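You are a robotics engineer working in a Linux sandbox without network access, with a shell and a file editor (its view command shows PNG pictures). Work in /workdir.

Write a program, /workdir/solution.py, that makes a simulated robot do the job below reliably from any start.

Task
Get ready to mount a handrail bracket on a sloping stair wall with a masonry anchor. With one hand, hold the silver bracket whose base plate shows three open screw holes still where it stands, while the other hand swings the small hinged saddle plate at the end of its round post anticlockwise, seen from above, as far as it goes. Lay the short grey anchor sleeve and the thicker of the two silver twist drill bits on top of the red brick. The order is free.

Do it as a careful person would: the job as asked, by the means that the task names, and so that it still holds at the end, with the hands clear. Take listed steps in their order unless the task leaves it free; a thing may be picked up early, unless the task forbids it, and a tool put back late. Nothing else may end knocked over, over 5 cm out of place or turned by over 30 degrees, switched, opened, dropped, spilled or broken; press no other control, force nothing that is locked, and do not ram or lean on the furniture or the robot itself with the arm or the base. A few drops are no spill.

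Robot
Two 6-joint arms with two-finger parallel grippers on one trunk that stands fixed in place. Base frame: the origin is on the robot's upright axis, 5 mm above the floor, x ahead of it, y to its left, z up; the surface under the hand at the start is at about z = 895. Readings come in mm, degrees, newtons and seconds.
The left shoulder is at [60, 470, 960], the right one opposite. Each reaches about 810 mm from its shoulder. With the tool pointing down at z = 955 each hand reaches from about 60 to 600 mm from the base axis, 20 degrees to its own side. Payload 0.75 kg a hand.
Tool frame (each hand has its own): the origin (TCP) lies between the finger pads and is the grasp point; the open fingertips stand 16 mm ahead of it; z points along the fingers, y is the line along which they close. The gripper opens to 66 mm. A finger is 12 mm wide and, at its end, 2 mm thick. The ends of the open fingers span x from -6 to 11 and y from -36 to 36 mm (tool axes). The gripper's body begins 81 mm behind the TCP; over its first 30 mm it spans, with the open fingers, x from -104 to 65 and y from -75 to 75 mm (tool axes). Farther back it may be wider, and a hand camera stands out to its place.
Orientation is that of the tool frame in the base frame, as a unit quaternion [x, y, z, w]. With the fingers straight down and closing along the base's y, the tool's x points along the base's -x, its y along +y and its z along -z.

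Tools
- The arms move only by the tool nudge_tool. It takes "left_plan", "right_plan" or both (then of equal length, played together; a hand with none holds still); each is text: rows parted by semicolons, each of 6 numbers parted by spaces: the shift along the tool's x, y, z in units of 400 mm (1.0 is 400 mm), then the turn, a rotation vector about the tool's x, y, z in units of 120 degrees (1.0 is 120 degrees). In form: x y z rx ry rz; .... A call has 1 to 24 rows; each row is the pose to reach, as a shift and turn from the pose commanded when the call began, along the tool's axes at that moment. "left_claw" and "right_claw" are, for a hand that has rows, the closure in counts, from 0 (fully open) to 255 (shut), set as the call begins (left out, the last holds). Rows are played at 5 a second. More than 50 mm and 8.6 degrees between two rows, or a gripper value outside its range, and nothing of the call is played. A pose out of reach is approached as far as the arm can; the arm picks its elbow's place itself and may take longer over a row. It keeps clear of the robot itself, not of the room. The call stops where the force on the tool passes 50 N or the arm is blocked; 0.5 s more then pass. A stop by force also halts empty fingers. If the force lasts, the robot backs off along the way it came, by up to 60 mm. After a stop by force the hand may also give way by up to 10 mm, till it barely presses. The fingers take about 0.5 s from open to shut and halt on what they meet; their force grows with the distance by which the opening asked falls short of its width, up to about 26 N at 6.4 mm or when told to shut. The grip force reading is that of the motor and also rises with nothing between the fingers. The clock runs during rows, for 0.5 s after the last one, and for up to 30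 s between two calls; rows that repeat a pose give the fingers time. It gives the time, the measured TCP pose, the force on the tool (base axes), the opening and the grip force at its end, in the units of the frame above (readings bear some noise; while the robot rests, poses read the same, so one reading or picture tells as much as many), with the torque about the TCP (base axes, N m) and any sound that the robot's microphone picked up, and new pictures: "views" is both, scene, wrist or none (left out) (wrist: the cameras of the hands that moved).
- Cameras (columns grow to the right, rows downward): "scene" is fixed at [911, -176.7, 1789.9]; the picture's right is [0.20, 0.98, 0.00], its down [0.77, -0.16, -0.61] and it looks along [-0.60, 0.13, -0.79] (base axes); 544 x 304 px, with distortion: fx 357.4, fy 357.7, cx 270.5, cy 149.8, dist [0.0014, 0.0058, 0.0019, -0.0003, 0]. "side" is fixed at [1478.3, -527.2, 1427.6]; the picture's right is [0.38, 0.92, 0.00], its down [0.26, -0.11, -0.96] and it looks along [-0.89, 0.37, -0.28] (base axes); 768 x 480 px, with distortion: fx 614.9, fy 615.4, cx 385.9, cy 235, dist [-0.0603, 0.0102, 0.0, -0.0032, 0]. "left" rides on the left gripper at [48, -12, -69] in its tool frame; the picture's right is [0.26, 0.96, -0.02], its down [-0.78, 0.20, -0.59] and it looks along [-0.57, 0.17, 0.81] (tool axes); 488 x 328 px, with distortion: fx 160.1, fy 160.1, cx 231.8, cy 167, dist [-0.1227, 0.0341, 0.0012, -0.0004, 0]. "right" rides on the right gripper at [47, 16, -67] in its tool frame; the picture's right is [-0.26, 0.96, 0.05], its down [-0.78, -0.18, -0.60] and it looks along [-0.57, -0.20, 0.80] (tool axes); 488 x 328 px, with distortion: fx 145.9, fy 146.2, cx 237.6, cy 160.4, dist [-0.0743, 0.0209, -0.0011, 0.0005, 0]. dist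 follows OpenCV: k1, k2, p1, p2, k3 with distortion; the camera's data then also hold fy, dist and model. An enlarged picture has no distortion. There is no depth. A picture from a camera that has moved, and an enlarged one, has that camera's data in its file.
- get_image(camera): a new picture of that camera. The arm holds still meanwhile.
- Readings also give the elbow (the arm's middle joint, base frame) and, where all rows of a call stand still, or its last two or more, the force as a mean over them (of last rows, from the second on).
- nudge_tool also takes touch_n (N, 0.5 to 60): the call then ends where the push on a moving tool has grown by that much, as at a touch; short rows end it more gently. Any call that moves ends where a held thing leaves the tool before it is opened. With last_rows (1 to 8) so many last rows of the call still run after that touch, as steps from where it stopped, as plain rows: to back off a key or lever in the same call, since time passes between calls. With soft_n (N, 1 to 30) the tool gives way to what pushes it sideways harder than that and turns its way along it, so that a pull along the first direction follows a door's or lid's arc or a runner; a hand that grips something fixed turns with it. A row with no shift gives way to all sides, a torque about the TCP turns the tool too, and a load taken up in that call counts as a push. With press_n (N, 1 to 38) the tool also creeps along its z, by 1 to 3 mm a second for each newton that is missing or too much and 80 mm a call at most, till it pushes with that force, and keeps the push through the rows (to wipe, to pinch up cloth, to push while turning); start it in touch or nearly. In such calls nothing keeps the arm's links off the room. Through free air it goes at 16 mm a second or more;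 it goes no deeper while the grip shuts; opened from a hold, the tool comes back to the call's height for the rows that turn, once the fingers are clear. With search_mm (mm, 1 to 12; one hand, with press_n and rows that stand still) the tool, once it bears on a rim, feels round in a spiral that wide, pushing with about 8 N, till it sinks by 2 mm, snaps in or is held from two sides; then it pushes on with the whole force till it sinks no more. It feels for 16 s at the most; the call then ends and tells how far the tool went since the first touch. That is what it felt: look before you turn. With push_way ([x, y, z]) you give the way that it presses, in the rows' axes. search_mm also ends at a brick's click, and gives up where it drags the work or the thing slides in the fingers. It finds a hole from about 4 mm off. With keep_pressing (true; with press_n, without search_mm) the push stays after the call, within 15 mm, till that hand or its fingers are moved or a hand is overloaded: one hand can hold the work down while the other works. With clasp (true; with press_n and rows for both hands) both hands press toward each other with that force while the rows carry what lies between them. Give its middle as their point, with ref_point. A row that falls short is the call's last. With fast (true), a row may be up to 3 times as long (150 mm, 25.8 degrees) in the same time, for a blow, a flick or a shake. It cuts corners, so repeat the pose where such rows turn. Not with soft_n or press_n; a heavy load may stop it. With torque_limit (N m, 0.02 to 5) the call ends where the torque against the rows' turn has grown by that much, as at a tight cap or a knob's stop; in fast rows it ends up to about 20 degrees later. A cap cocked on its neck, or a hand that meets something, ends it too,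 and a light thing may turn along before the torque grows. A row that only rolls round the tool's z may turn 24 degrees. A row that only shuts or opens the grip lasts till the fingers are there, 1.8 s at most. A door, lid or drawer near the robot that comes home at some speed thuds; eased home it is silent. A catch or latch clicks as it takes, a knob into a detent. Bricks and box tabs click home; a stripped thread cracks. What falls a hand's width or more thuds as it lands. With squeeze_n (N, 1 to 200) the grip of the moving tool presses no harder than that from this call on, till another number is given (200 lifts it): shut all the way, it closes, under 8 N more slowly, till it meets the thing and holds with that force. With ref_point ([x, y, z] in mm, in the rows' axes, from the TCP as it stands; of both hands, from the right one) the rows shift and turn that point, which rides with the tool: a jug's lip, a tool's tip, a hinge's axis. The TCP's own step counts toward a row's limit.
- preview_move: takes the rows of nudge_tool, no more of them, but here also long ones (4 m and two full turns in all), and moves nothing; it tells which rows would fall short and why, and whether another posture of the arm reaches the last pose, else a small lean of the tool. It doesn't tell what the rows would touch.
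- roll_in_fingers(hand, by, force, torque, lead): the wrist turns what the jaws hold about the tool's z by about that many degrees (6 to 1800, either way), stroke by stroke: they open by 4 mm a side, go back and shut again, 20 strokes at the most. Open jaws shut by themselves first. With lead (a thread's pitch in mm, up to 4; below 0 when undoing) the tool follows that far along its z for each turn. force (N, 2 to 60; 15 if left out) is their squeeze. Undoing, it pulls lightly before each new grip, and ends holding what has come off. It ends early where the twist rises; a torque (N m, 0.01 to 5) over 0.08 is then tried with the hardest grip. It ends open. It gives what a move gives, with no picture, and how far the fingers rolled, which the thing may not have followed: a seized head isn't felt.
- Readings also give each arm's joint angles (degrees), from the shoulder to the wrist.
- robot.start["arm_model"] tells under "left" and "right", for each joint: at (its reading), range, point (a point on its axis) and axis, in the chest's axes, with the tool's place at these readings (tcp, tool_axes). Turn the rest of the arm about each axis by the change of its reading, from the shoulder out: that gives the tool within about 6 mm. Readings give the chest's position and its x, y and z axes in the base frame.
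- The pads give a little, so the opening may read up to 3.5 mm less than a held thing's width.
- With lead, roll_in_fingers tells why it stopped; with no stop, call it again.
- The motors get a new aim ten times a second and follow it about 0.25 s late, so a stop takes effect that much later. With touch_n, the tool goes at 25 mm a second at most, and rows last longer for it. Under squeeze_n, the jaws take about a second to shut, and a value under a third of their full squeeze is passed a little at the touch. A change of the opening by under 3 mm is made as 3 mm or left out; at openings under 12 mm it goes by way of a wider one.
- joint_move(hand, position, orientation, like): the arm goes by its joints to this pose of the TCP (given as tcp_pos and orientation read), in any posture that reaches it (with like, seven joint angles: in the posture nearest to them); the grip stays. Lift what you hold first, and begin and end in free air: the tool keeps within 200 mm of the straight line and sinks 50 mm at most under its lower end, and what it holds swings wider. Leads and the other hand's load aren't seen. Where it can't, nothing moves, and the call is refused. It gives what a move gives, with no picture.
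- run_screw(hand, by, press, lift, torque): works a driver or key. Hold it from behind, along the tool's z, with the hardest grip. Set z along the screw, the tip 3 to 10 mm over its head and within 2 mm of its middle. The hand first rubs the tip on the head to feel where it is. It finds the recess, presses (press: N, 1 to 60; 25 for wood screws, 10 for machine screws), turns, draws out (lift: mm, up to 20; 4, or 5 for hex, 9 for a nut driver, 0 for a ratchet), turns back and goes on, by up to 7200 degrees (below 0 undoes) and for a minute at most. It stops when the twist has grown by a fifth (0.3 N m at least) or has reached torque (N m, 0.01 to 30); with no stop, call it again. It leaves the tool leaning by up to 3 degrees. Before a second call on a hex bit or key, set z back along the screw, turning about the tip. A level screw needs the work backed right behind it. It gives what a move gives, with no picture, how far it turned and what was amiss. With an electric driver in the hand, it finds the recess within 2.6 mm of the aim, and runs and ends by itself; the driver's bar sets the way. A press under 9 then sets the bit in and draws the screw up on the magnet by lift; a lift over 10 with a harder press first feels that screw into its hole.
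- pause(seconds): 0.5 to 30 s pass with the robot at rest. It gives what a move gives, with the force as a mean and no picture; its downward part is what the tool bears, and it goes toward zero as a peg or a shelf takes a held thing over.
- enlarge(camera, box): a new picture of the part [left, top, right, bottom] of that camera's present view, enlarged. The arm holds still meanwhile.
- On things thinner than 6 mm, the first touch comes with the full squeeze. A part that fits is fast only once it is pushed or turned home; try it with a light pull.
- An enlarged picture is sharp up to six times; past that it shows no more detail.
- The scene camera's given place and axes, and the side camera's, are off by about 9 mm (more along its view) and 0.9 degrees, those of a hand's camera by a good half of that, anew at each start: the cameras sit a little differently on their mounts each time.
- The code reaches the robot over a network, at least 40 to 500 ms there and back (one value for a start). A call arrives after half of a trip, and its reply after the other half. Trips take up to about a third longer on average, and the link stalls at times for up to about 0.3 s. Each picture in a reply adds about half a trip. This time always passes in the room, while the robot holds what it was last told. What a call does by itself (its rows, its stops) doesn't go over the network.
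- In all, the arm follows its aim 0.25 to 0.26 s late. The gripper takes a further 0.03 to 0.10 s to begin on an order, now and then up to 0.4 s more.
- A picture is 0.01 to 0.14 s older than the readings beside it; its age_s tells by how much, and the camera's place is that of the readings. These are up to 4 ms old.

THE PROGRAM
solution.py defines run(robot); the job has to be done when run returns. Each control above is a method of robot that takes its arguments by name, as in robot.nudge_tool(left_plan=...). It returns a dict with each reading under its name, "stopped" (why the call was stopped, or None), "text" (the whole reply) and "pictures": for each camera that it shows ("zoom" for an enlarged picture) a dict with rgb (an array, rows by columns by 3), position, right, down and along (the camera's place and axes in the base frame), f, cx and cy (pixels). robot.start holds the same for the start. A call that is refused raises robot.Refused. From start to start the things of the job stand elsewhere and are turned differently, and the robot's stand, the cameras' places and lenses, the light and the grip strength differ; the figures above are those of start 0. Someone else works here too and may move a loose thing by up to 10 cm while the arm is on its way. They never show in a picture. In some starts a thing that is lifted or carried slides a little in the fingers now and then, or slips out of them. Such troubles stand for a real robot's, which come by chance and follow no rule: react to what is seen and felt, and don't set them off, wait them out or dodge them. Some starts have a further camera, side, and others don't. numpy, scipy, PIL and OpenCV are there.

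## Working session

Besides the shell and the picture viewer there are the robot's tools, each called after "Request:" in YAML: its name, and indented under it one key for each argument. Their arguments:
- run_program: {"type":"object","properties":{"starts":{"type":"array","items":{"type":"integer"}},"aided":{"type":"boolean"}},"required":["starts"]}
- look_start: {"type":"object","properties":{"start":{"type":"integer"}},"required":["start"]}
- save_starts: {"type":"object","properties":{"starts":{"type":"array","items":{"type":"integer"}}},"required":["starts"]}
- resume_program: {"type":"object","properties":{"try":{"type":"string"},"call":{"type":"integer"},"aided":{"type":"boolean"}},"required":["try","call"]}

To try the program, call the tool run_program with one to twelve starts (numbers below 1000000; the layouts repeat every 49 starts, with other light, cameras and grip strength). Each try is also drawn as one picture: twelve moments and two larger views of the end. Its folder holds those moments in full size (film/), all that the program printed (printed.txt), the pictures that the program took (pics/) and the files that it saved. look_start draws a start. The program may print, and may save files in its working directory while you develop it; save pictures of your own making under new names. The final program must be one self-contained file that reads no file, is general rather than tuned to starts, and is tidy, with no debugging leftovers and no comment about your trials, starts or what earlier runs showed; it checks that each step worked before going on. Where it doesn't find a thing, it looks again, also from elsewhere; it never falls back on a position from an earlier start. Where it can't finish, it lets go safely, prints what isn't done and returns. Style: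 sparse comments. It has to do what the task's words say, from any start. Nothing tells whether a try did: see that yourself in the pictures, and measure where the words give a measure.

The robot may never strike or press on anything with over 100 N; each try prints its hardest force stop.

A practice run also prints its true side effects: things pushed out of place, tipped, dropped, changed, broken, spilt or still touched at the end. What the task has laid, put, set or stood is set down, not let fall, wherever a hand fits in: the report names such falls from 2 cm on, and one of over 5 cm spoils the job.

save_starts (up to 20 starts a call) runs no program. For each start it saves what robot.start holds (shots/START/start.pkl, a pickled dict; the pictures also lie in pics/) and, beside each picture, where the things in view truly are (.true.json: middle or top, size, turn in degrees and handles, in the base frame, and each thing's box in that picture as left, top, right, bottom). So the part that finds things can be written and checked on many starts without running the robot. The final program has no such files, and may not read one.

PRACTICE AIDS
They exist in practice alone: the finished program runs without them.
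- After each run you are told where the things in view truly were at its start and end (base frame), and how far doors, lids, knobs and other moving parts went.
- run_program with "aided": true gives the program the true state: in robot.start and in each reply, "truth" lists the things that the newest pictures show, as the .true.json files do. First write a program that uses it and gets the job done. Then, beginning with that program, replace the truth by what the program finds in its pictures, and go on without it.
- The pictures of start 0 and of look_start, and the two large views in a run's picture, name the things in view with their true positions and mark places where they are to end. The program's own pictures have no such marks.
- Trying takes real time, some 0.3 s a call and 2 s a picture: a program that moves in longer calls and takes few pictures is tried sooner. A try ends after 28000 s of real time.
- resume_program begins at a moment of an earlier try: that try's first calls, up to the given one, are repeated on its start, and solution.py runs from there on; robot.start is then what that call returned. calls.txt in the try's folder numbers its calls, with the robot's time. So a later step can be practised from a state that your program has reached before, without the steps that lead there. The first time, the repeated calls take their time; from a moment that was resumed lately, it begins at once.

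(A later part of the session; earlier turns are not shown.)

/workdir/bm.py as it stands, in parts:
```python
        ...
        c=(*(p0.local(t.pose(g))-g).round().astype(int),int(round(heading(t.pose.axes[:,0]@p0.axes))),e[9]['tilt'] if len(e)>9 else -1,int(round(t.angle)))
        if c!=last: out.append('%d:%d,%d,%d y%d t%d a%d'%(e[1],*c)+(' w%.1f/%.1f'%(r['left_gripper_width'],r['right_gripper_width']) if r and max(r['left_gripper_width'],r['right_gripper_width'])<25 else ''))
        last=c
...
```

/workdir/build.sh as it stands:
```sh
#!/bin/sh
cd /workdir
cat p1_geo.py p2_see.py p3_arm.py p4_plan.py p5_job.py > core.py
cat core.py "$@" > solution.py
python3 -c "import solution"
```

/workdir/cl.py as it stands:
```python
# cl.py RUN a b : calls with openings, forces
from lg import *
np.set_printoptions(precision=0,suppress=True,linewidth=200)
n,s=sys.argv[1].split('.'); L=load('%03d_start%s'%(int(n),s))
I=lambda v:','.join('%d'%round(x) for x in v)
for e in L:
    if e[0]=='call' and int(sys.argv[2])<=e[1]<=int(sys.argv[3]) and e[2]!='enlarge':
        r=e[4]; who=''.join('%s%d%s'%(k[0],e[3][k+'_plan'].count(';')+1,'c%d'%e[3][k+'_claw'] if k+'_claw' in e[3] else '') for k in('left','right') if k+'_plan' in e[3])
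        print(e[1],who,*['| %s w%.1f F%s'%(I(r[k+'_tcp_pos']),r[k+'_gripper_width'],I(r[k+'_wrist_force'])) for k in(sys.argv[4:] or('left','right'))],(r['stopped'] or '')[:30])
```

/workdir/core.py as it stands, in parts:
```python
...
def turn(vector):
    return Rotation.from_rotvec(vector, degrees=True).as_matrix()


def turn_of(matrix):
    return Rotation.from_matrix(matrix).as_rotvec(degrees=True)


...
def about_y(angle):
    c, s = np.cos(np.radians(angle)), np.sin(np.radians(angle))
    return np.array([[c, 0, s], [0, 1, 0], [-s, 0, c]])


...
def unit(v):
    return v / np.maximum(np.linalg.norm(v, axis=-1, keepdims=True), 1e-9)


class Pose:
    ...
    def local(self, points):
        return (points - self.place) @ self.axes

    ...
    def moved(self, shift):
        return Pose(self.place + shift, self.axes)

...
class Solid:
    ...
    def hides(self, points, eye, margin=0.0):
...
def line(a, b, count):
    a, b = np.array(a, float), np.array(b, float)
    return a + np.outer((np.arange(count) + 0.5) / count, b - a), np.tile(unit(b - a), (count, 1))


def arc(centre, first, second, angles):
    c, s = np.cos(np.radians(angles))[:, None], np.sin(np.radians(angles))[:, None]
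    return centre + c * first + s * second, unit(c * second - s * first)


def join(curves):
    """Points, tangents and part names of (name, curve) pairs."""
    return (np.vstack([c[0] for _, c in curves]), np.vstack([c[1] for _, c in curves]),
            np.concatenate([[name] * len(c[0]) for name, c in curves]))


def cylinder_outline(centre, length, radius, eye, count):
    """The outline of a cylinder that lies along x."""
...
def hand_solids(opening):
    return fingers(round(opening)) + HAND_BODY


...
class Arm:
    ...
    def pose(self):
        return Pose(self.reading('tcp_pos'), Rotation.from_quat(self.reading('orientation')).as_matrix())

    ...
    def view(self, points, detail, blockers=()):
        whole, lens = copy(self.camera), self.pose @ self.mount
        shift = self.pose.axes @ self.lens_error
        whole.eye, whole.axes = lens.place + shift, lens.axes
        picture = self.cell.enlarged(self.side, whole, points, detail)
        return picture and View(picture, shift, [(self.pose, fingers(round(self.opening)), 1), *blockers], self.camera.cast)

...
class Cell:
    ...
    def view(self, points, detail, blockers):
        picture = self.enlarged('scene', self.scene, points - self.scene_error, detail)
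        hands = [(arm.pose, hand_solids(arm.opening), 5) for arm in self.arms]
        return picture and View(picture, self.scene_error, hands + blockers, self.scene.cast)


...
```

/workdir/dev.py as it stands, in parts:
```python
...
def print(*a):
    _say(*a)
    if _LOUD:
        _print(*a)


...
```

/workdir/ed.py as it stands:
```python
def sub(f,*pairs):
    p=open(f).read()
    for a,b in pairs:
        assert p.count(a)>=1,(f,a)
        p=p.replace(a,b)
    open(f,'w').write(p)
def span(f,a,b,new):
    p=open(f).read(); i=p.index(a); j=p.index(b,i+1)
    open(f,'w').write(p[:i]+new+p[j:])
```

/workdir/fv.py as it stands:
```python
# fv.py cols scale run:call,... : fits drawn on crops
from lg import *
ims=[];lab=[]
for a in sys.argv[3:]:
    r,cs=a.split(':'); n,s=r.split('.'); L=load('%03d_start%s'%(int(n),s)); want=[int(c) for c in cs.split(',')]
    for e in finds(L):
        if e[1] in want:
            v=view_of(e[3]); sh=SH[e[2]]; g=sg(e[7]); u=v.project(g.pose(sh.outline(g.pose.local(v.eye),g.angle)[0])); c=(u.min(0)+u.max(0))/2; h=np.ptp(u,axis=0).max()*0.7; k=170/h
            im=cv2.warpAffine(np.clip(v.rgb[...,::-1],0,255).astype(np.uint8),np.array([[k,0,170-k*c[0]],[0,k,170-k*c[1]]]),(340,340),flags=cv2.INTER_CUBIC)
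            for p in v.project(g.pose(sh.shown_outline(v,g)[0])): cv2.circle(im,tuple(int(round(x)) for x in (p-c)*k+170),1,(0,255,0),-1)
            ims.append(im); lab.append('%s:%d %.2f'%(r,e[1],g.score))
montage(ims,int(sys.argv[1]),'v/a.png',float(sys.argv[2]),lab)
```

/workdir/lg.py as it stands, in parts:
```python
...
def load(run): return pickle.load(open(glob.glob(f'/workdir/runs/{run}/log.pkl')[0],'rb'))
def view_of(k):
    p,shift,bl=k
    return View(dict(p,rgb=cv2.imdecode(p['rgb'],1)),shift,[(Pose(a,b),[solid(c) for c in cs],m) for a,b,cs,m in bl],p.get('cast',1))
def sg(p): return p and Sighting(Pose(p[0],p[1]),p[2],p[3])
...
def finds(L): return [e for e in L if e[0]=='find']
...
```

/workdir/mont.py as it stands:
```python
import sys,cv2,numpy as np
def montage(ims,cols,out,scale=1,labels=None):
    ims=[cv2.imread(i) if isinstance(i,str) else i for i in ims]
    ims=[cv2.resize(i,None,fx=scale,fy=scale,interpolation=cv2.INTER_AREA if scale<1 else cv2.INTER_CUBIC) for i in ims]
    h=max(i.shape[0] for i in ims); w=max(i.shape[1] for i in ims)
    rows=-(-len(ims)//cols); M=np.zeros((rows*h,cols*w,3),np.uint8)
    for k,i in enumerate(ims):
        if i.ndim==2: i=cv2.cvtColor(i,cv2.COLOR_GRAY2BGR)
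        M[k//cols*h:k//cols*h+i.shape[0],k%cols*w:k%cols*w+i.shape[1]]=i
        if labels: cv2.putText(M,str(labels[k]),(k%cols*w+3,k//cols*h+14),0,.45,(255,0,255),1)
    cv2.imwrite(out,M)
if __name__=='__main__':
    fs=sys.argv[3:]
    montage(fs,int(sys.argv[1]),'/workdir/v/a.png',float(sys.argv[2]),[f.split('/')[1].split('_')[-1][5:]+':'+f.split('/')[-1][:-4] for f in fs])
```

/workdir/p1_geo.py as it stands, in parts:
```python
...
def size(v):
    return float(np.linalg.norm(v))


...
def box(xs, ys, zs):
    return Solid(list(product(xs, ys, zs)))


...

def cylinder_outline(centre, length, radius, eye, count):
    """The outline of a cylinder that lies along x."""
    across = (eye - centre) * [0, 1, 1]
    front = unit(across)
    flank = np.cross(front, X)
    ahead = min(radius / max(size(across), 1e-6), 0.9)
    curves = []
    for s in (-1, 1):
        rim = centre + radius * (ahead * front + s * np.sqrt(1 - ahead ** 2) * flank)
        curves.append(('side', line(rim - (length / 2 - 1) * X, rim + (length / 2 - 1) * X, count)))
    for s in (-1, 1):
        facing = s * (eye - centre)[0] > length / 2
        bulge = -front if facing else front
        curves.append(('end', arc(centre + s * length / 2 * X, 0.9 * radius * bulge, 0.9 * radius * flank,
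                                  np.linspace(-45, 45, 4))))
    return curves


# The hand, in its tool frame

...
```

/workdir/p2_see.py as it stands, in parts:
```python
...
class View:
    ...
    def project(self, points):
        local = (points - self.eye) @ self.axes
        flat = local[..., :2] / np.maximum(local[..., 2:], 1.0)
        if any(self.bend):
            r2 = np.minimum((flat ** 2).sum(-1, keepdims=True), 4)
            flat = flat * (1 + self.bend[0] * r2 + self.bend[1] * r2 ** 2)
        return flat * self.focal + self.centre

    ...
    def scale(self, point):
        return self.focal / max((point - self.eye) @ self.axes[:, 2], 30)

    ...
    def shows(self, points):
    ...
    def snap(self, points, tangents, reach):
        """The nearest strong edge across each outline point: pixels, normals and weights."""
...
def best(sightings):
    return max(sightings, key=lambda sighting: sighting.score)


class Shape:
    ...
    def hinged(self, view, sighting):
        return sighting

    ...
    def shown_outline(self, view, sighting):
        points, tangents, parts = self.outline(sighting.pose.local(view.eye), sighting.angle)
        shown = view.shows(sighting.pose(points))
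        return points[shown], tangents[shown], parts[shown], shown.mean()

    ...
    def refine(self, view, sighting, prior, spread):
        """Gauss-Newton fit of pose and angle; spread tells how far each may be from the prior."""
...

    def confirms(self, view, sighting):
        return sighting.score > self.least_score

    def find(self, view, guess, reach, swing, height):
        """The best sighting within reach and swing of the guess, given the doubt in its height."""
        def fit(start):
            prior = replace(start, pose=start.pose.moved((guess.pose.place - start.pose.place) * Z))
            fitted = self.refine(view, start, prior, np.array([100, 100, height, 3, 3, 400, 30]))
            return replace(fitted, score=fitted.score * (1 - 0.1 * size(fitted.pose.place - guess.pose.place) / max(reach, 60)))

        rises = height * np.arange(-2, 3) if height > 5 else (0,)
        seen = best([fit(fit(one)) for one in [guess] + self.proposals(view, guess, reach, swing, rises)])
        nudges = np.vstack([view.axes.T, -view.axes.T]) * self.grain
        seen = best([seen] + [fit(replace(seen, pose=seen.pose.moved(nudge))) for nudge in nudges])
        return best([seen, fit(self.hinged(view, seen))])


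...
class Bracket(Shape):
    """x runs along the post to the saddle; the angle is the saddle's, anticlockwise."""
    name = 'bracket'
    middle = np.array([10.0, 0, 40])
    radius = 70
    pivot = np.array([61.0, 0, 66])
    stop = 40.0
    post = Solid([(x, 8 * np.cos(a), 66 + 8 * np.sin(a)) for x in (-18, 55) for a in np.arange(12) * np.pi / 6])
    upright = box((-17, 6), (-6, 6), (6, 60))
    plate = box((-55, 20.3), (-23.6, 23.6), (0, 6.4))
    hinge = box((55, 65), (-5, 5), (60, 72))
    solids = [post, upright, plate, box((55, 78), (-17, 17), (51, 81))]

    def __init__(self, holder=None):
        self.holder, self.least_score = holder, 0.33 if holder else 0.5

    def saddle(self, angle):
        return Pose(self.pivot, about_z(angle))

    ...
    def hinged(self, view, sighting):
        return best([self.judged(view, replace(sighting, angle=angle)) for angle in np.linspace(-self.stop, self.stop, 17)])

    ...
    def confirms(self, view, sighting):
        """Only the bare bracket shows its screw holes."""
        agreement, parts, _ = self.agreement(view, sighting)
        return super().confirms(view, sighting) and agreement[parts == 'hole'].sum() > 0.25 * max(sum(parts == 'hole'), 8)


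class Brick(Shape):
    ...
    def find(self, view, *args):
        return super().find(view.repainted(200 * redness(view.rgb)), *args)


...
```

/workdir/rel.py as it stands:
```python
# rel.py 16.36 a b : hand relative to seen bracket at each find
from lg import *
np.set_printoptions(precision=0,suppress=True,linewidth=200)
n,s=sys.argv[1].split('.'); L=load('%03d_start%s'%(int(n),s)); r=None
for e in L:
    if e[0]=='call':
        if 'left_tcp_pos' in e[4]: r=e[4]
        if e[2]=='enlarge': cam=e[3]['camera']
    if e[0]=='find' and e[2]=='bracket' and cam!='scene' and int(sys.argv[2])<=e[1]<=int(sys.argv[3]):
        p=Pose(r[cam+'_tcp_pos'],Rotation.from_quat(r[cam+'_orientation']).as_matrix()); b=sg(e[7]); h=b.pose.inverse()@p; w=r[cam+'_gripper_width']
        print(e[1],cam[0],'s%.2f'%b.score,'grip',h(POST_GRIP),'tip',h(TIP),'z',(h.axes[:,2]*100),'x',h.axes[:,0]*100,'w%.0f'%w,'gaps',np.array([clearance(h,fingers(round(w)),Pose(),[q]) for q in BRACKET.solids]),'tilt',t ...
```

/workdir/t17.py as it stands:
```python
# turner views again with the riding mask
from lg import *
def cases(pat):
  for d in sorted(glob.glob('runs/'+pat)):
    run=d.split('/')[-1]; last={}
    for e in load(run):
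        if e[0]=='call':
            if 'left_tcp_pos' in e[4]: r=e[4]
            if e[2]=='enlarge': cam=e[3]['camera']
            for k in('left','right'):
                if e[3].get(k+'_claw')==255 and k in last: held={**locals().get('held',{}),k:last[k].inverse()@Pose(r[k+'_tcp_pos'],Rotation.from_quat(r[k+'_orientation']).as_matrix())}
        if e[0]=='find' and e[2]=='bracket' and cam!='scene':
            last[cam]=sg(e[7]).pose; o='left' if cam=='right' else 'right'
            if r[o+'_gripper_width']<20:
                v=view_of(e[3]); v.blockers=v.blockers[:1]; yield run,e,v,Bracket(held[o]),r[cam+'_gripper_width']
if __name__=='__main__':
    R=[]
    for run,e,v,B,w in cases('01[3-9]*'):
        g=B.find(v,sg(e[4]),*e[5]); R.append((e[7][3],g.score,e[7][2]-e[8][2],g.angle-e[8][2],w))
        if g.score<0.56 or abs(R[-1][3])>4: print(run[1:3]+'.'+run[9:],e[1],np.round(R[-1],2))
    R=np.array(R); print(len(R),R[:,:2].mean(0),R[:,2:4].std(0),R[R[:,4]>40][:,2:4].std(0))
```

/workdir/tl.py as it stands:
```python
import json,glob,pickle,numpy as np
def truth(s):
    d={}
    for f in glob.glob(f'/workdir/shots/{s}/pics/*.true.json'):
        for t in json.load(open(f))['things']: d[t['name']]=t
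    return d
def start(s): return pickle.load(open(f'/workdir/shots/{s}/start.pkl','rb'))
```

```bash
cd /workdir; python3 fv.py 3 1 18.24:32,38 18.36:33 18.1:41,54 18.9:44; python3 rel.py 18.24 24 70 | cut -c1-120; python3 cl.py 18.24 29 46 left; python3 rel.py 18.36 31 70 | cut -c1-120; python3 cl.py 18.36 32 41 left; python3 cl.py 18.9 61 65 left
```

```text
24 l s0.63 grip [ 65.  52. 142.] tip [ 65.  42. 134.] z [ -3. -78. -63.] x [ 61. -51.  60.] w66 gaps [ 67.  79. 108.  37
28 l s0.69 grip [ 70.  27. 103.] tip [69. 16. 96.] z [ -4. -81. -59.] x [ 61. -49.  63.] w44 gaps [23. 44. 74.  8.] tilt
32 l s0.65 grip [69.  8. 98.] tip [69. -1. 89.] z [ -5. -72. -70.] x [ 60. -58.  55.] w28 gaps [14. 42. 72. -1.] tilt [-
38 l s0.49 grip [76. 14. 92.] tip [75.  4. 85.] z [-10. -82. -57.] x [ 46. -54.  70.] w28 gaps [13. 41. 69.  6.] tilt [-
29 l1c147 | 434,49,990 w28.2 F-14,9,-1 
30 l1 | 430,45,987 w28.2 F6,-3,5 
31 l1 | 429,44,984 w28.2 F6,-3,5 
33 l3 | 430,46,977 w28.5 F22,-13,5 
34 l1 | 430,47,976 w28.5 F14,-9,4 
35 l1 | 429,48,974 w28.5 F19,-11,6 
36 l1 | 427,48,972 w28.8 F22,-12,8 
37 l1 | 427,48,972 w28.5 F12,-6,5 
39 l4 | 421,51,967 w28.8 F23,-9,6 
40 l1 | 420,51,967 w28.8 F24,-12,7 
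41 l1 | 419,52,966 w28.8 F18,-6,5 
42 l1 | 419,52,966 w28.8 F13,-2,4 
43 l1 | 418,52,966 w28.8 F10,3,4 
44 l2c255 | 418,51,966 w16.0 F12,1,4 
45 l2c147 | 415,49,966 w28.5 F12,0,4 
46 l5 | 418,70,973 w28.5 F6,-2,-9 
31 l s0.57 grip [69. 21. 94.] tip [69. 10. 87.] z [  0. -82. -58.] x [ 63. -45.  63.] w28 gaps [14. 41. 69.  0.] tilt [ 
33 l s0.59 grip [65. 12. 85.] tip [66.  2. 77.] z [  2. -79. -62.] x [ 64. -46.  61.] w28 gaps [ 6. 35. 60. -5.] tilt [-
32 l3 | 436,167,978 w28.2 F22,-8,0 
34 l1 | 436,167,979 w28.2 F-2,1,-5 
35 l1 | 437,167,979 w28.2 F17,-7,-1 
36 l1 | 437,167,978 w28.2 F20,-8,-1 
37 l2c255 | 438,168,977 w5.1 F20,-7,1 
38 l3 | 436,170,976 w5.8 F22,-7,0 
39 l3 | 435,172,978 w5.1 F20,-7,0 
40 l3 | 434,176,979 w0.0 F-3,1,-2 stopped in row 3 (left hand): 
41 l2c147 | 434,176,979 w28.2 F-2,1,-1 
61 r2c0 | 439,95,978 w14.9 F8,-4,1 
62 l2c0 | 439,95,977 w65.9 F-3,2,-3 
63 l6 | 449,114,999 w65.9 F0,-1,-9 
64 l6 | 447,117,1122 w65.9 F-24,12,-13 
65 l15 | 252,326,1216 w65.9 F10,-7,10 
```

View /workdir/v/a.png

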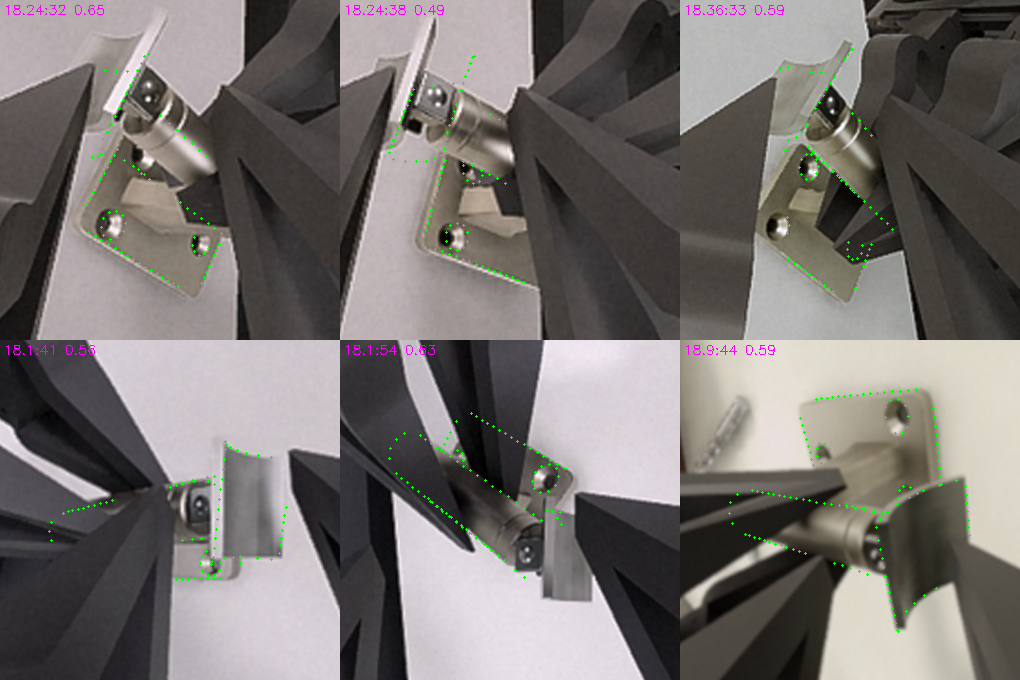

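```bash
cd /workdir && cat > t19.py <<'E'
# rim estimate minus truth (bracket frame) over the turner's views, relative to the second view
from t17 import *
cur=None;out=[]
def flush():
    if len(out)>2: print(cur[1:3]+'.'+cur[9:],' | '.join('%d,%d,%d'%tuple(np.round(o-out[1])) for i,o in enumerate(out[:4]) if i!=1))
for run,e,v,B,w in cases(sys.argv[1]):
    if run!=cur: flush(); cur=run; out=[]
    g,t=sg(e[7]),sg(e[8]); P=np.array([68,0,78.])
    if len(sys.argv)>2: g=B.find(v,sg(e[4]),*e[5])
    out.append(t.pose.local(g.pose(P))-P)
flush()
E
python3 t19.py '01[3-8]*'; python3 fv.py 3 1 18.24:24,28 18.36:24,27 18.1:27,31
```

```text
13.18 1,2,3 | 0,-1,1 | 0,-2,0
13.6 3,0,-1 | -1,-2,1 | -2,-3,1
14.11 -2,3,1 | 0,-2,-1 | 1,-1,0
14.3 3,-3,0 | 3,2,2 | 2,2,4
15.13 0,-1,2 | 0,-2,2 | 0,-1,1
15.29 1,-3,-4 | 6,-6,6 | 6,-6,6
15.34 -2,-2,-1 | 1,2,4 | 2,3,5
16.16 2,3,0 | 0,0,-1 | -1,-1,-2
16.29 0,-1,-5 | 0,-1,2 | 6,-6,6
16.7 -9,7,-6 | -5,0,-5 | 2,-1,0
17.16 -1,2,-7 | 2,1,-1 | 1,-1,2
17.36 2,-3,4 | 2,-5,3 | 2,-5,4
17.7 -9,6,-6 | 2,0,2 | 2,-2,1
18.1 4,1,2 | 2,-1,1 | 1,-3,2
18.16 1,4,8 | 0,-1,1 | 0,-1,5
18.24 1,-2,-1 | -1,10,-1 | -8,3,2
18.30 -1,3,-2 | 0,-1,0 | 1,-2,1
18.36 0,-2,-2 | -2,-1,-1 | -2,0,0
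18.9 0,4,0 | 0,-1,1 | 0,-3,0
```

View /workdir/v/a.png

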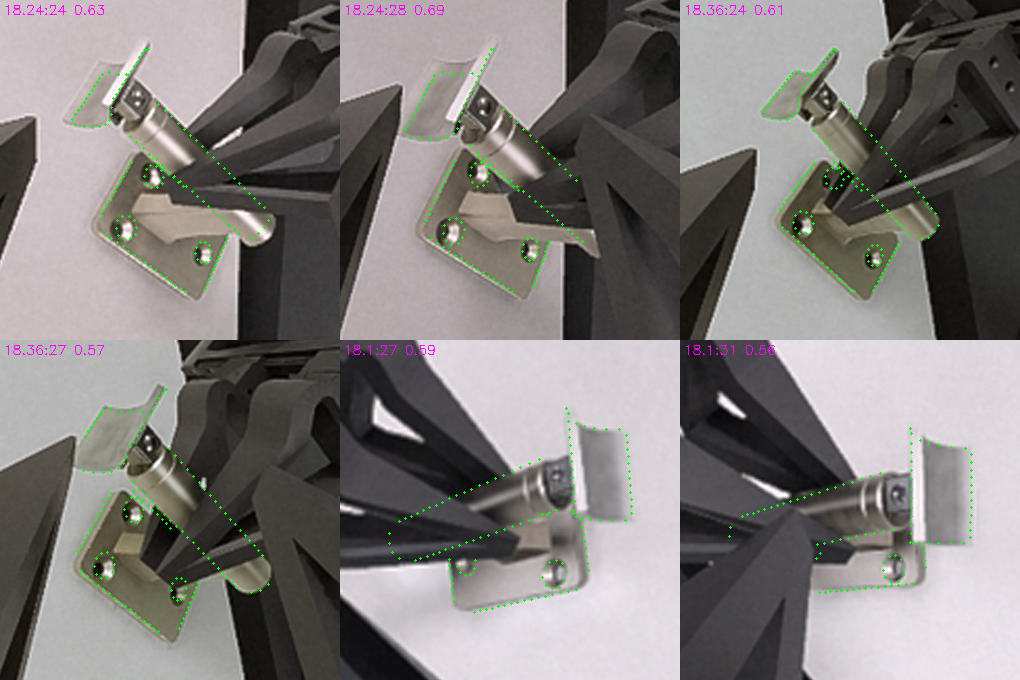

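```bash
cd /workdir; python3 - <<'E'
from tl import *
print({tuple(truth(s)['bare handrail bracket']['size']) for s in range(39)},{tuple(truth(s)['lead anchor']['size']) for s in range(39)},{tuple(truth(s)['thick masonry bit']['size']) for s in range(39)})
E
cat > t20.py <<'E'
from t17 import *
P0=dict(cx=24,ri=19.2,ro=22.2,half=45.6,hw=13.3,bx=-4.5,by=4.7,bz=7,ring=46,rp=8,x1=53)
class B2(Bracket):
    p=P0
    def outline(self, eye, angle):
        p=self.p
        curves = cylinder_outline(np.array([(p['x1']-18)/2, 0, 66]), p['x1']+18, p['rp'], eye, 20)[:3]
        for s in (-1, 1):
            z = 6.4 * (s * eye[1] < 23.6)
            curves.append(('plate', line((-50, s * 23.6, z), (15.3, s * 23.6, z), 16)))
        for x, far in ((-55, eye[0] > -55), (20.3, eye[0] < 20.3)):
            curves.append(('plate', line((x, -18.6, 6.4 * far), (x, 18.6, 6.4 * far), 12)))
        for x, y in ((7.7, 16.2), (7.7, -16.2), (-43.3, 0)):
            curves.append(('hole', arc(np.array([x, y, 6.4]), 6.1 * X, 6.1 * Y, np.arange(0, 360, 36))))
        saddle = self.saddle(angle); edges=[]
        for s,r in product((-1, 1),(p['ri'],p['ro'])):
            c=p['cx']*X+r*about_y(s*p['half'])@-X
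            edges+=[line(c-12.5*Y,c+12.5*Y,10),arc(np.array([p['cx'], s * p['hw'], 0]), -r * X, r * Z, np.linspace(-40, 40, 8))]
        edges+=[line((p['bx']+.5,s*p['by'],p['bz']),(3,s*p['by'],p['bz']),4) for s in(-1,1)]+[line((p['bx'],-4,p['bz']),(p['bx'],4,p['bz']),4)]
        curves+=[('saddle', (saddle(a), t @ saddle.axes.T)) for a,t in edges]
        points, tangents, parts = join(curves)
        lifted = points + 1.5 * unit(eye - points)
        hidden = np.any([solid.hides(lifted, eye, -0.7) for solid in (self.post, self.upright, self.hinge)], axis=0)
        ray = saddle.local(lifted[:, None] + unit(eye - points)[:, None] * np.arange(0, 130, 1.5)[:, None])
        on_sheet = np.abs(np.hypot(ray[..., 0] - p['cx'], ray[..., 2]) - (p['ri']+p['ro'])/2) < (p['ro']-p['ri'])/2-.1
        hidden |= (on_sheet & (np.abs(ray[..., 1]) < p['hw']-.1) & (np.abs(ray[..., 2]) < (p['cx']-ray[...,0])*np.tan(np.radians(p['half']-.3)))).any(1)
        for solid in hand_solids(14) if self.holder else ():
            hidden |= solid.hides(self.holder.local(points), self.holder.local(eye), 2)
        if getattr(self,'raw',0): return points,tangents,parts,hidden
        return points[~hidden], tangents[~hidden], parts[~hidden]
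def crop(v,B,g,n=400,r=26):
    c=v.project(g.pose([60,0,66])); k=n/2/(r*v.scale(g.pose([60,0,66])))
    im=cv2.warpAffine(np.clip(v.rgb[...,::-1],0,255).astype(np.uint8),np.array([[k,0,n/2-k*c[0]],[0,k,n/2-k*c[1]]]),(n,n),flags=cv2.INTER_CUBIC)
    for p in v.project(g.pose(B.shown_outline(v,g)[0])): cv2.circle(im,tuple(int(round(x)) for x in (p-c)*k+n/2),1,(0,255,0),-1)
    return im
if __name__=='__main__':
    ims=[];lab=[]
    for a in sys.argv[1:]:
        r,c=a.split(':'); n,s=r.split('.')
        for run,e,v,B,w in cases('%03d_start%s'%(int(n),s)):
            if e[1]==int(c):
                B=B2(B.holder); g=B.find(v,sg(e[4]),*e[5]); ims.append(crop(v,B,g)); lab.append('%s %.2f a%.0f'%(a,g.score,g.angle))
    montage(ims,3,'v/a.png',1,lab)
E
python3 t20.py 18.1:31 18.1:54 18.24:28 18.36:27 18.9:33 18.30:26
```

```text
{(48.0, 110.0, 74.0)} {(10.0, 10.0, 38.0)} {(8.0, 8.0, 102.0)}
```

View /workdir/v/a.png

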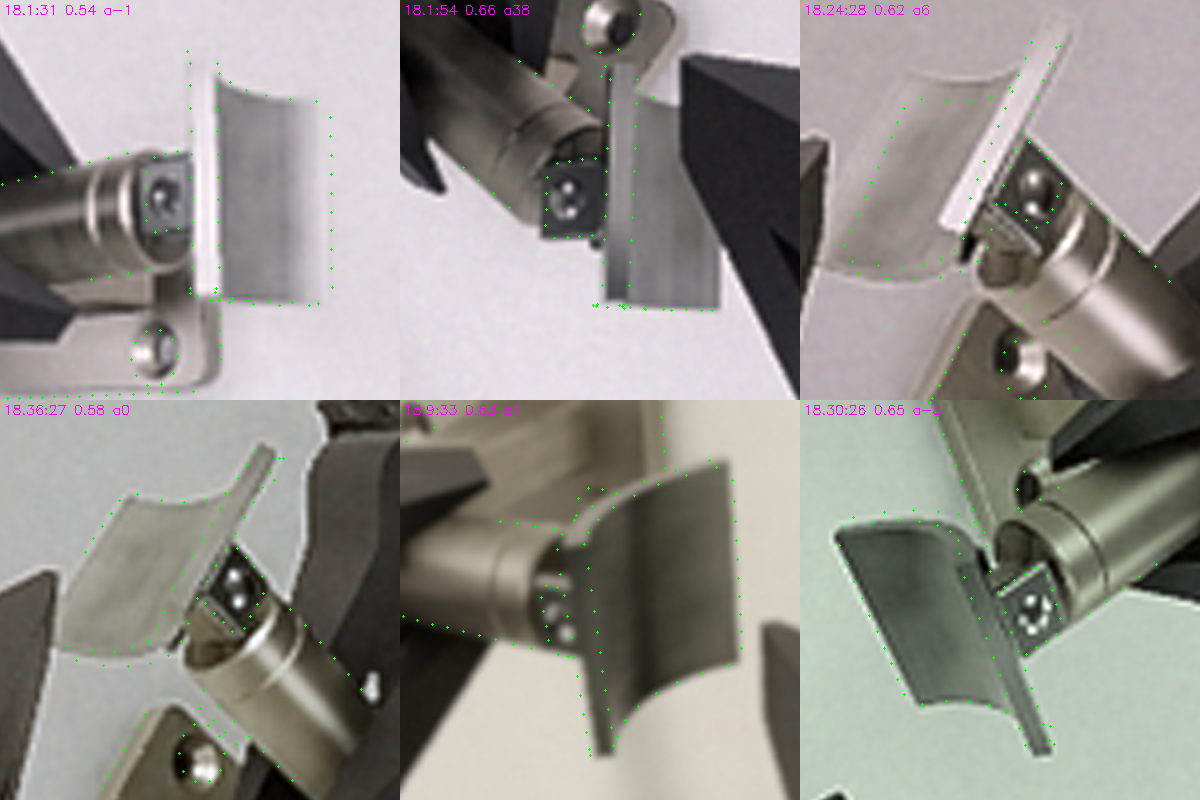

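```bash
cd /workdir && cat > t21.py <<'E'
from t17 import *
P=dict(cx=24,ri=19.4,ro=22.0,half=45.6,hw=13.8,bx=-4.5,by=4.7,bz=7,ring=49,rp=8,x1=55,x0=-18,pw=23.6,p1=20.3,th=6.4,hx=7.7,hy=16.2,h3=-43.3,hr=6.1,p0=-55)
class B3(Bracket):
    def raw(self, eye, angle,p):
        curves = cylinder_outline(np.array([(p['x1']+p['x0'])/2, 0, 66]), p['x1']-p['x0'], p['rp'], eye, 20)[:3]
        front=unit((eye-self.pivot)*[0,1,1])*p['rp']
        curves+=[('ring',arc(np.array([p[k],0,66]),front,np.cross(front,X),np.linspace(-70,70,7))) for k in('ring','x1')]
        for s in (-1, 1):
            z = p['th'] * (s * eye[1] < 23.6)
            curves.append(('plate', line((-50, s * p['pw'], z), (15.3, s * p['pw'], z), 16)))
        for x, far in ((p['p0'], eye[0] > -55), (p['p1'], eye[0] < 20.3)):
            curves.append(('plate', line((x, -18.6, p['th'] * far), (x, 18.6, p['th'] * far), 12)))
        for x, y in ((p['hx'], p['hy']), (p['hx'], -p['hy']), (p['h3'], 0)):
            curves.append(('hole', arc(np.array([x, y, p['th']]), p['hr'] * X, p['hr'] * Y, np.arange(0, 360, 36))))
        saddle = self.saddle(angle); edges=[]
        for s,r in product((-1, 1),(p['ri'],p['ro'])):
            c=p['cx']*X+r*about_y(s*p['half'])@-X
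            edges+=[line(c-13*Y,c+13*Y,10),arc(np.array([p['cx'], s * p['hw'], 0]), -r * X, r * Z, np.linspace(-40, 40, 8))]
        edges+=[line((p['bx']+.5,s*p['by'],p['bz']),(3,s*p['by'],p['bz']),4) for s in(-1,1)]+[line((p['bx'],-4,p['bz']),(p['bx'],4,p['bz']),4)]
        return join(curves+[('saddle', (saddle(a), t @ saddle.axes.T)) for a,t in edges])
    def hid(self,points,eye,angle,p):
        saddle = self.saddle(angle)
        lifted = points + 1.5 * unit(eye - points)
        hidden = np.any([solid.hides(lifted, eye, -0.7) for solid in (self.post, self.upright, self.hinge)], axis=0)
        ray = saddle.local(lifted[:, None] + unit(eye - points)[:, None] * np.arange(0, 130, 1.5)[:, None])
        on_sheet = np.abs(np.hypot(ray[..., 0] - p['cx'], ray[..., 2]) - (p['ri']+p['ro'])/2) < (p['ro']-p['ri'])/2-.1
        hidden |= (on_sheet & (np.abs(ray[..., 1]) < p['hw']-.1) & (np.abs(ray[..., 2]) < (p['cx']-ray[...,0])*np.tan(np.radians(p['half']-.3)))).any(1)
        for solid in hand_solids(14) if self.holder else ():
            hidden |= solid.hides(self.holder.local(points), self.holder.local(eye), 2)
        return hidden
    def outline(self,eye,angle):
        a,b,c=self.raw(eye,angle,P); k=~self.hid(a,eye,angle,P); return a[k],b[k],c[k]
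if __name__=='__main__':
  V=[]
  for run,e,v,B,w in cases('01[3-8]*'):
    if w>20 and e[7][3]>0.58: V.append([v,B3(B.holder),replace(sg(e[7]),angle=e[8][2])])
  for d in sorted(glob.glob('runs/01[58]*')):
    for e in [e for e in finds(load(d[5:])) if e[2]=='bracket'][2:4]: V.append([view_of(e[3]),B3(),replace(sg(e[7]),angle=e[8][2])])
  for v in V: v[0].rgb=None
  K=list(P); print(len(V))
  for it in range(7):
    H=np.eye(len(K))*0.5; b=np.zeros(len(K)); sc=[]
    for q in V:
        v,B,g=q; B.grain=3 if it<3 else 1.5; g=q[2]=B.refine(v,g,g,np.array([100,100,100,30,30,400,.01])); sc.append(g.score)
        eye=g.pose.local(v.eye); pts,tan,_=B.raw(eye,g.angle,P); k=~B.hid(pts,eye,g.angle,P)&v.shows(g.pose(pts)); s=v.scale(g.pose(B.middle))
        px,n,w=v.snap(g.pose(pts[k]),tan[k]@g.pose.axes.T,1.5 if it<3 else 1.1); f=lambda Q:((v.project(Q)-px)*n).sum(1)/s
        r=f(g.pose(pts[k])); w=w/(1+(r/.35)**2)
        A=np.column_stack([f(g.pose(pts[k]+d))-r for d in .05*np.eye(3)]+[f(g.pose(pts[k]@turn(d).T))-r for d in .05*np.eye(3)])/.05
        J=np.column_stack([f(g.pose(B.raw(eye,g.angle,{**P,c:P[c]+.05})[0][k]))-r for c in K])/.05
        W=np.diag(w); M=W-W@A@np.linalg.solve(A.T@W@A+1e-6*np.eye(6),A.T@W); H+=J.T@M@J; b+=J.T@M@r
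    for c,d in zip(K,np.linalg.solve(H,-b)): P[c]+=1.4*d
    if it in(2,6): print('%.3f'%np.mean(sc),{k:round(float(x),1) for k,x in P.items()})
  for r in('ri','ro'): print(P['cx']-P[r],P['cx']*X+P[r]*about_y(P['half'])@-X)
E
python3 t21.py
```

```text
100
0.618 {'cx': 24.5, 'ri': 19.2, 'ro': 21.7, 'half': 42.8, 'hw': 13.1, 'bx': -4.3, 'by': 4.6, 'bz': 7.2, 'ring': 49.4, 'rp': 7.9, 'x1': 54.9, 'x0': -17.6, 'pw': 23.2, 'p1': 20.5, 'th': 6.0, 'hx': 7.6, 'hy': 16.2, 'h3': -43.6, 'hr': 6.1, 'p0': -55.3}
0.615 {'cx': 25.0, 'ri': 19.5, 'ro': 22.0, 'half': 41.4, 'hw': 12.9, 'bx': -4.3, 'by': 4.5, 'bz': 7.3, 'ring': 49.4, 'rp': 7.9, 'x1': 54.7, 'x0': -17.8, 'pw': 23.0, 'p1': 20.4, 'th': 5.2, 'hx': 7.0, 'hy': 16.3, 'h3': -44.4, 'hr': 6.1, 'p0': -56.1}
5.50942835283341 [10.37904661  0.         12.89262983]
2.9954448672214937 [ 8.49280575  0.         14.55461912]
```

```bash
cd /workdir && python3 - <<'E'
from ed import *
span('p2_see.py','    def outline(self, eye, angle):\n        curves = cylinder_outline(','    def confirms(self, view, sighting):\n        """Only','''    def outline(self, eye, angle):
        saddle = self.saddle(angle)
        curves = [('saddle', (saddle(points), tangents @ saddle.axes.T)) for points, tangents in self.saddle_edges()]
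        curves += [('post', edge) for edge in self.post_edges(eye)] + [('plate', edge) for edge in self.plate_edges(eye)]
        curves += [('hole', arc(np.array([x, y, 6.2]), 6.1 * X, 6.1 * Y, np.arange(0, 360, 36)))
                   for x, y in ((7.7, 16.2), (7.7, -16.2), (-43.5, 0))]
        points, tangents, parts = join(curves)
        shown = ~self.hides(points, eye, saddle)
        return points[shown], tangents[shown], parts[shown]

    def saddle_edges(self):
        yield line((-4.3, -4, 7.3), (-4.3, 4, 7.3), 4)
        for s in (-1, 1):
            yield line((-3.8, s * 4.5, 7.3), (3, s * 4.5, 7.3), 4)
            for radius in (19.8, 22.3):
                rim = self.rail - radius * about_y(s * 41)[:, 0]
                yield line(rim - 12.5 * Y, rim + 12.5 * Y, 10)
                yield arc(self.rail + s * 13 * Y, -radius * X, radius * Z, np.linspace(-37, 37, 8))

    def post_edges(self, eye):
        across = (eye - self.pivot) * [0, 1, 1]
        front, flank, ahead = 7.9 * unit(across), 7.9 * np.cross(unit(across), X), 7.9 / max(size(across), 9)
        for s in (-1, 1):
            rim = self.pivot * Z + ahead * front + s * np.sqrt(1 - ahead ** 2) * flank
            yield line(rim - 17 * X, rim + 54 * X, 20)
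        for x in (-17.8, 49.4, 54.8):
            yield arc(self.pivot * Z + x * X, front, flank, np.linspace(-65, 65, 6))

    @staticmethod
    def plate_edges(eye):
        for s in (-1, 1):
            z = 6.2 * (s * eye[1] < 23.4)
            yield line((-50, s * 23.4, z), (15.3, s * 23.4, z), 16)
        for x, far in ((-55.2, eye[0] > -55.2), (20.4, eye[0] < 20.4)):
            yield line((x, -18.6, 6.2 * far), (x, 18.6, 6.2 * far), 12)

    def hides(self, points, eye, saddle):
        lifted = points + 1.5 * unit(eye - points)
        hidden = np.any([solid.hides(lifted, eye, -0.7) for solid in (self.post, self.upright, self.hinge)], axis=0)
        ray = saddle.local(lifted[:, None] + unit(eye - points)[:, None] * np.arange(0, 130, 1.5)[:, None]) - self.rail
        x, y, z = np.moveaxis(ray, -1, 0)
        hidden |= ((np.abs(np.hypot(x, z) - 21.05) < 1.15) & (np.abs(y) < 12.9) & (np.abs(z) < -0.86 * x)).any(1)
        for solid in hand_solids(14) if self.holder else ():
            hidden |= solid.hides(self.holder.local(points), self.holder.local(eye), 2)
        return hidden

''')
sub('p2_see.py',("    stop = 40.0\n","    rail = np.array([25.3, 0, 0])\n    stop = 40.0\n"),("hinge = box((55, 65), (-5, 5), (60, 72))","hinge = box((55, 65), (-5, 5), (59, 73))"))
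span('p1_geo.py','def cylinder_outline(','# The hand, in its','')
E
grep -n cylinder_outline p*.py; ./build.sh
cat > t22.py <<'E'
# replay the turner's views in sequence; scatter of the rim estimate and angle errors
from t17 import *
import itertools,time
E=[];A=[];S=[];t0=time.time(); P=np.array([68,0,78.])
for run,grp in itertools.groupby(cases(sys.argv[1]),lambda c:c[0]):
    out=[];prev=None;ang=[]
    for _,e,v,B,w in grp:
        if w<20: continue
        t=sg(e[8]); guess=sg(e[4])
        if prev and t.angle<3 and e[5][0]<20: guess=prev
        g=prev=B.find(v,guess,*e[5]); A.append(g.angle-t.angle); S.append(g.score)
        if abs(A[-1])>4: ang.append('%d:a%.0f s%.2f'%(e[1],A[-1],g.score))
        if t.angle<3 and len(out)<4: out.append(t.pose.local(g.pose(P))-P)
    if len(out)==4:
        d=np.array(out)-np.median(out[1:],0); E.append(np.linalg.norm(d,axis=1))
        if E[-1][1:].max()>3 or ang: print(run[1:3]+'.'+run[9:],' | '.join('%d,%d,%d'%tuple(np.round(o)) for o in d),ang)
print('dev',np.round(np.mean(E,0),1),'angle sd %.1f med %.1f'%(np.std(A),np.median(np.abs(A))),'score %.3f'%np.mean(S),np.round(sorted(S)[:4],2),'%.0fs'%(time.time()-t0))
E
python3 t22.py '01[3-8]*'
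```

```text
13.6 4,1,-3 | 1,1,-1 | 0,0,0 | -1,-1,0 ['62:a5 s0.55']
15.29 -6,10,-19 | -7,11,-12 | 0,0,0 | 0,-1,1 ['30:a-6 s0.53']
16.29 -7,7,-14 | -4,7,-9 | 0,0,0 | 0,-1,1 ['32:a5 s0.56']
16.7 -6,6,0 | 0,1,0 | 0,0,0 | 1,-1,-1 ['95:a9 s0.39']
17.36 1,0,-1 | 0,0,0 | 0,-1,-1 | 0,0,0 ['34:a5 s0.55']
18.24 -1,-3,0 | 0,0,0 | 0,0,0 | 3,-1,-3 []
dev [5.9 2.7 0.3 1.1] angle sd 1.6 med 0.4 score 0.617 [0.39 0.49 0.52 0.53] 42s
```

```bash
cd /workdir && python3 - <<'E'
from ed import *
sub('p2_see.py',('''        nudges = np.vstack([view.axes.T, -view.axes.T]) * self.grain
        seen = best([seen] + [fit(replace(seen, pose=seen.pose.moved(nudge))) for nudge in nudges])
        return best([seen, fit(self.hinged(view, seen))])
''','''        gaze = unit(seen.pose(self.middle) - view.eye)
        nudges = np.vstack([view.axes.T[:2], 2 * gaze, 4 * gaze]) * self.grain
        for _ in range(3):
            start = best([seen, fit(self.hinged(view, seen))])
            seen = best([start] + [fit(replace(start, pose=start.pose.moved(nudge))) for nudge in (*nudges, *-nudges)])
            if seen.score < start.score + 0.01:
                break
        return seen
'''))
E
./build.sh; python3 t22.py '01[3-8]*'; cat > t23.py <<'E'
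from t17 import *
from t20 import crop
ims=[];lab=[]
for a in sys.argv[1:]:
    r,c=a.split(':'); n,s=r.split('.')
    for run,e,v,B,w in cases('%03d_start%s'%(int(n),s)):
        if e[1]==int(c): g=B.find(v,sg(e[4]),*e[5]); ims.append(crop(v,B,g,340,45)); lab.append('%s %.2f a%.0f'%(a,g.score,g.angle))
montage(ims,3,'v/a.png',1,lab)
E
python3 t23.py 16.29:29 16.29:32 16.29:36
```

```text
15.29 -6,12,-21 | -6,12,-12 | 0,0,0 | 0,-1,1 []
16.29 -7,7,-14 | -4,6,-8 | 0,0,0 | 0,-1,1 ['32:a5 s0.56']
16.7 -6,6,0 | 0,1,0 | -1,0,0 | 1,-1,-1 ['95:a8 s0.40']
17.36 2,0,-1 | 0,0,0 | 0,-1,-1 | 0,0,0 ['34:a5 s0.55']
17.7 -6,6,-1 | 0,2,0 | 0,0,1 | 0,0,-1 ['27:a6 s0.59']
18.24 0,-2,0 | 0,0,0 | 0,0,0 | -7,-6,6 ['38:a-15 s0.32']
dev [6.1 2.7 0.3 1.4] angle sd 2.0 med 0.4 score 0.615 [0.32 0.4  0.49 0.52] 40s
```

View /workdir/v/a.png

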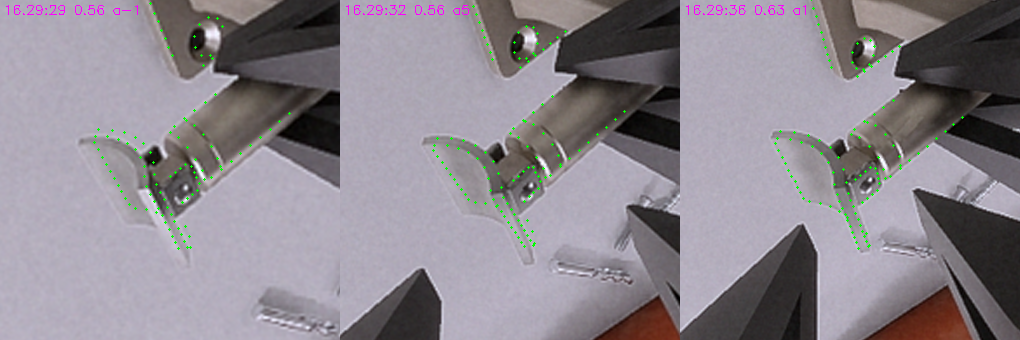

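```bash
cd /workdir && python3 - <<'E'
from t17 import *
np.set_printoptions(precision=0,suppress=True)
for R,cs in(('016_start29',(36,32,29)),('016_start7',(31,27,23))):
  C={e[1]:(e,v,B) for run,e,v,B,w in cases(R)}
  g=sg(C[cs[0]][0][4])
  for c in cs:
    e,v,B=C[c]; t=sg(e[8])
    for q in (B.find(v,sg(e[4]),*e[5]),B.find(v,g,8,6,6)):
        print(c,'%.2f'%q.score,q.pose(B.pivot)-t.pose(B.pivot),q.pose.place-t.pose.place,turn_of(t.pose.axes.T@q.pose.axes),end=' ; ')
    g=q; print()
E
```

```text
36 0.63 [ 1. -3.  0.] [ 1. -3.  0.] [-1. -0. -1.] ; 36 0.63 [ 1. -4.  1.] [ 0. -4.  1.] [-1. -0. -1.] ; 
32 0.56 [ 5.  3. -7.] [ 1.  3. -6.] [-2.  1.  1.] ; 32 0.61 [-0. -4.  2.] [-1. -5.  2.] [-1. -0. -0.] ; 
29 0.56 [  4.   6. -13.] [  0.   6. -11.] [-2.  2.  1.] ; 29 0.56 [  3.   5. -11.] [ 0.  5. -9.] [-2.  1.  1.] ; 
31 0.61 [-10.  20.   3.] [-8. 24.  7.] [3. 4. 3.] ; 31 0.60 [-10.  20.   3.] [-8. 24.  7.] [3. 3. 3.] ; 
27 0.62 [-10.  20.   3.] [-7. 23.  7.] [3. 4. 2.] ; 27 0.64 [-10.  20.   3.] [-7. 23.  7.] [3. 4. 2.] ; 
23 0.55 [-2. 22.  3.] [ 2. 24.  8.] [4. 4. 1.] ; 23 0.57 [-2. 22.  3.] [ 2. 24.  8.] [4. 4. 2.] ; 
```

```bash
cd /workdir; python3 cl.py 18.9 26 28 left; python3 cl.py 18.9 54 62; python3 - <<'E'
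from lg import *
print([(e[1],e[2]['centre'][:2],e[2]['yaw']) for e in load('018_start9') if e[0]=='trace' and 54<e[1]<65])
E
```

```text
26 l1 | 439,96,967 w65.9 F7,-2,-3 
27 l2c255 | 438,96,967 w14.9 F-3,2,-1 
28 r18 | 438,96,967 w14.9 F-2,2,-1 
54 r5 | 440,97,979 w14.9 F5,1,3 | 400,64,994 w2.3 F-19,-27,-16 
55 r2c147 | 440,95,978 w14.9 F8,-4,1 | 401,67,999 w28.3 F-4,-6,-6 
56 r4 | 440,95,978 w14.9 F8,-5,1 | 396,60,1032 w28.3 F12,17,1 
57 r1c85 | 440,95,978 w14.9 F8,-4,2 | 396,61,1033 w44.3 F-4,-4,-2 
59 r5 | 440,95,978 w14.9 F8,-4,1 | 393,58,1123 w44.3 F-18,-25,-15 
60 r24 | 439,95,978 w14.9 F8,-4,2 | 250,-324,1217 w44.3 F9,8,11 
61 r2c0 | 439,95,978 w14.9 F8,-4,1 | 249,-325,1216 w65.9 F7,7,8 
62 l2c0 | 439,95,977 w65.9 F-3,2,-3 | 249,-325,1216 w65.9 F6,7,7 
[(55, [458.0, 114.0], 125.0), (56, [458.0, 114.0], 125.0), (57, [458.0, 114.0], 125.0), (62, [450.0, 119.0], 121.0)]
```

```bash
cd /workdir && python3 cl.py 18.9 46 54; python3 - <<'E'
from lg import *
print([(e[1],e[2]['foot_top_z'][0],e[3]['pivot'][2]) for e in load('018_start9') if e[0]=='trace' and 46<e[1]<65])
for d in sorted(glob.glob('runs/01[78]*')):
    z=[e[2]['foot_top_z'][0] for e in load(d[5:]) if e[0]=='trace']; print(d[5:],max(z)-z[0],end='; ')
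E
cat jl.py | head -20
```

```text
46 r1 | 438,96,967 w14.9 F-2,2,0 | 396,77,993 w27.9 F-4,-9,1 
47 r1 | 438,96,967 w14.9 F-2,1,0 | 396,77,989 w27.9 F-11,-30,-6 
48 r1 | 438,96,967 w14.9 F-3,2,-1 | 396,77,990 w27.9 F-11,-30,-7 
49 r2c255 | 440,97,968 w14.7 F6,-1,0 | 395,77,989 w2.3 F-8,-23,0 
50 r4 | 441,98,967 w14.7 F4,-1,0 | 398,73,983 w1.9 F12,28,4 
51 r5 | 441,98,967 w14.7 F15,-5,0 | 399,71,983 w2.1 F14,28,1 
52 r5 | 441,98,970 w14.7 F12,-4,0 | 399,68,985 w2.1 F16,27,0 
53 r5 | 441,98,972 w14.9 F9,-2,1 | 400,67,986 w2.1 F18,25,-2 
54 r5 | 440,97,979 w14.9 F5,1,3 | 400,64,994 w2.3 F-19,-27,-16 
[(49, 903.0, 969.0), (50, 901.0, 965.0), (51, 902.0, 967.0), (52, 904.0, 970.0), (53, 907.0, 973.0), (54, 915.0, 982.0), (55, 914.0, 980.0), (56, 914.0, 980.0), (57, 914.0, 980.0), (62, 904.0, 970.0)]
017_start16 0.0; 017_start36 0.0; 017_start7 0.0; 018_start1 0.0; 018_start16 2.0; 018_start24 0.0; 018_start30 0.0; 018_start36 1.0; 018_start9 11.0; # jl.py 11.6 a b: joint lags (aim - measured) of both arms
from lg import *
from tl import start
np.set_printoptions(precision=1,suppress=True,linewidth=200,floatmode='fixed',sign=' ')
n,s=sys.argv[1].split('.'); L=load('%03d_start%s'%(int(n),s)); st=L[0][1]
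S=('left','right'); K={k:Linkage(start(int(s)%49),k) for k in S}
P=lambda r,k:Pose(r[k+'_tcp_pos'],Rotation.from_quat(r[k+'_orientation']).as_matrix())
cmd={k:P(st,k) for k in S}
for e in L:
    if e[0]!='call' or e[2]=='enlarge': continue
    r=e[4]
    for k in S:
        if k+'_plan' in e[3]:
            v=np.array(e[3][k+'_plan'].split(';')[-1].split(),float); cmd[k]=cmd[k]@Pose(v[:3]*400,turn(v[3:]*120))
            if r['stopped']: cmd[k]=P(r,k)
    if any(int(a)<=e[1]<=int(b) for a,b in zip(sys.argv[2::2],sys.argv[3::2])):
        print(e[1],*[K[k].inverse(cmd[k]) is not None and K[k].inverse(cmd[k])-np.array(r[k+'_joint angles'])[K[k].used]*K[k].signs for k in S],'w%.1f'%r['right_gripper_width'])
```

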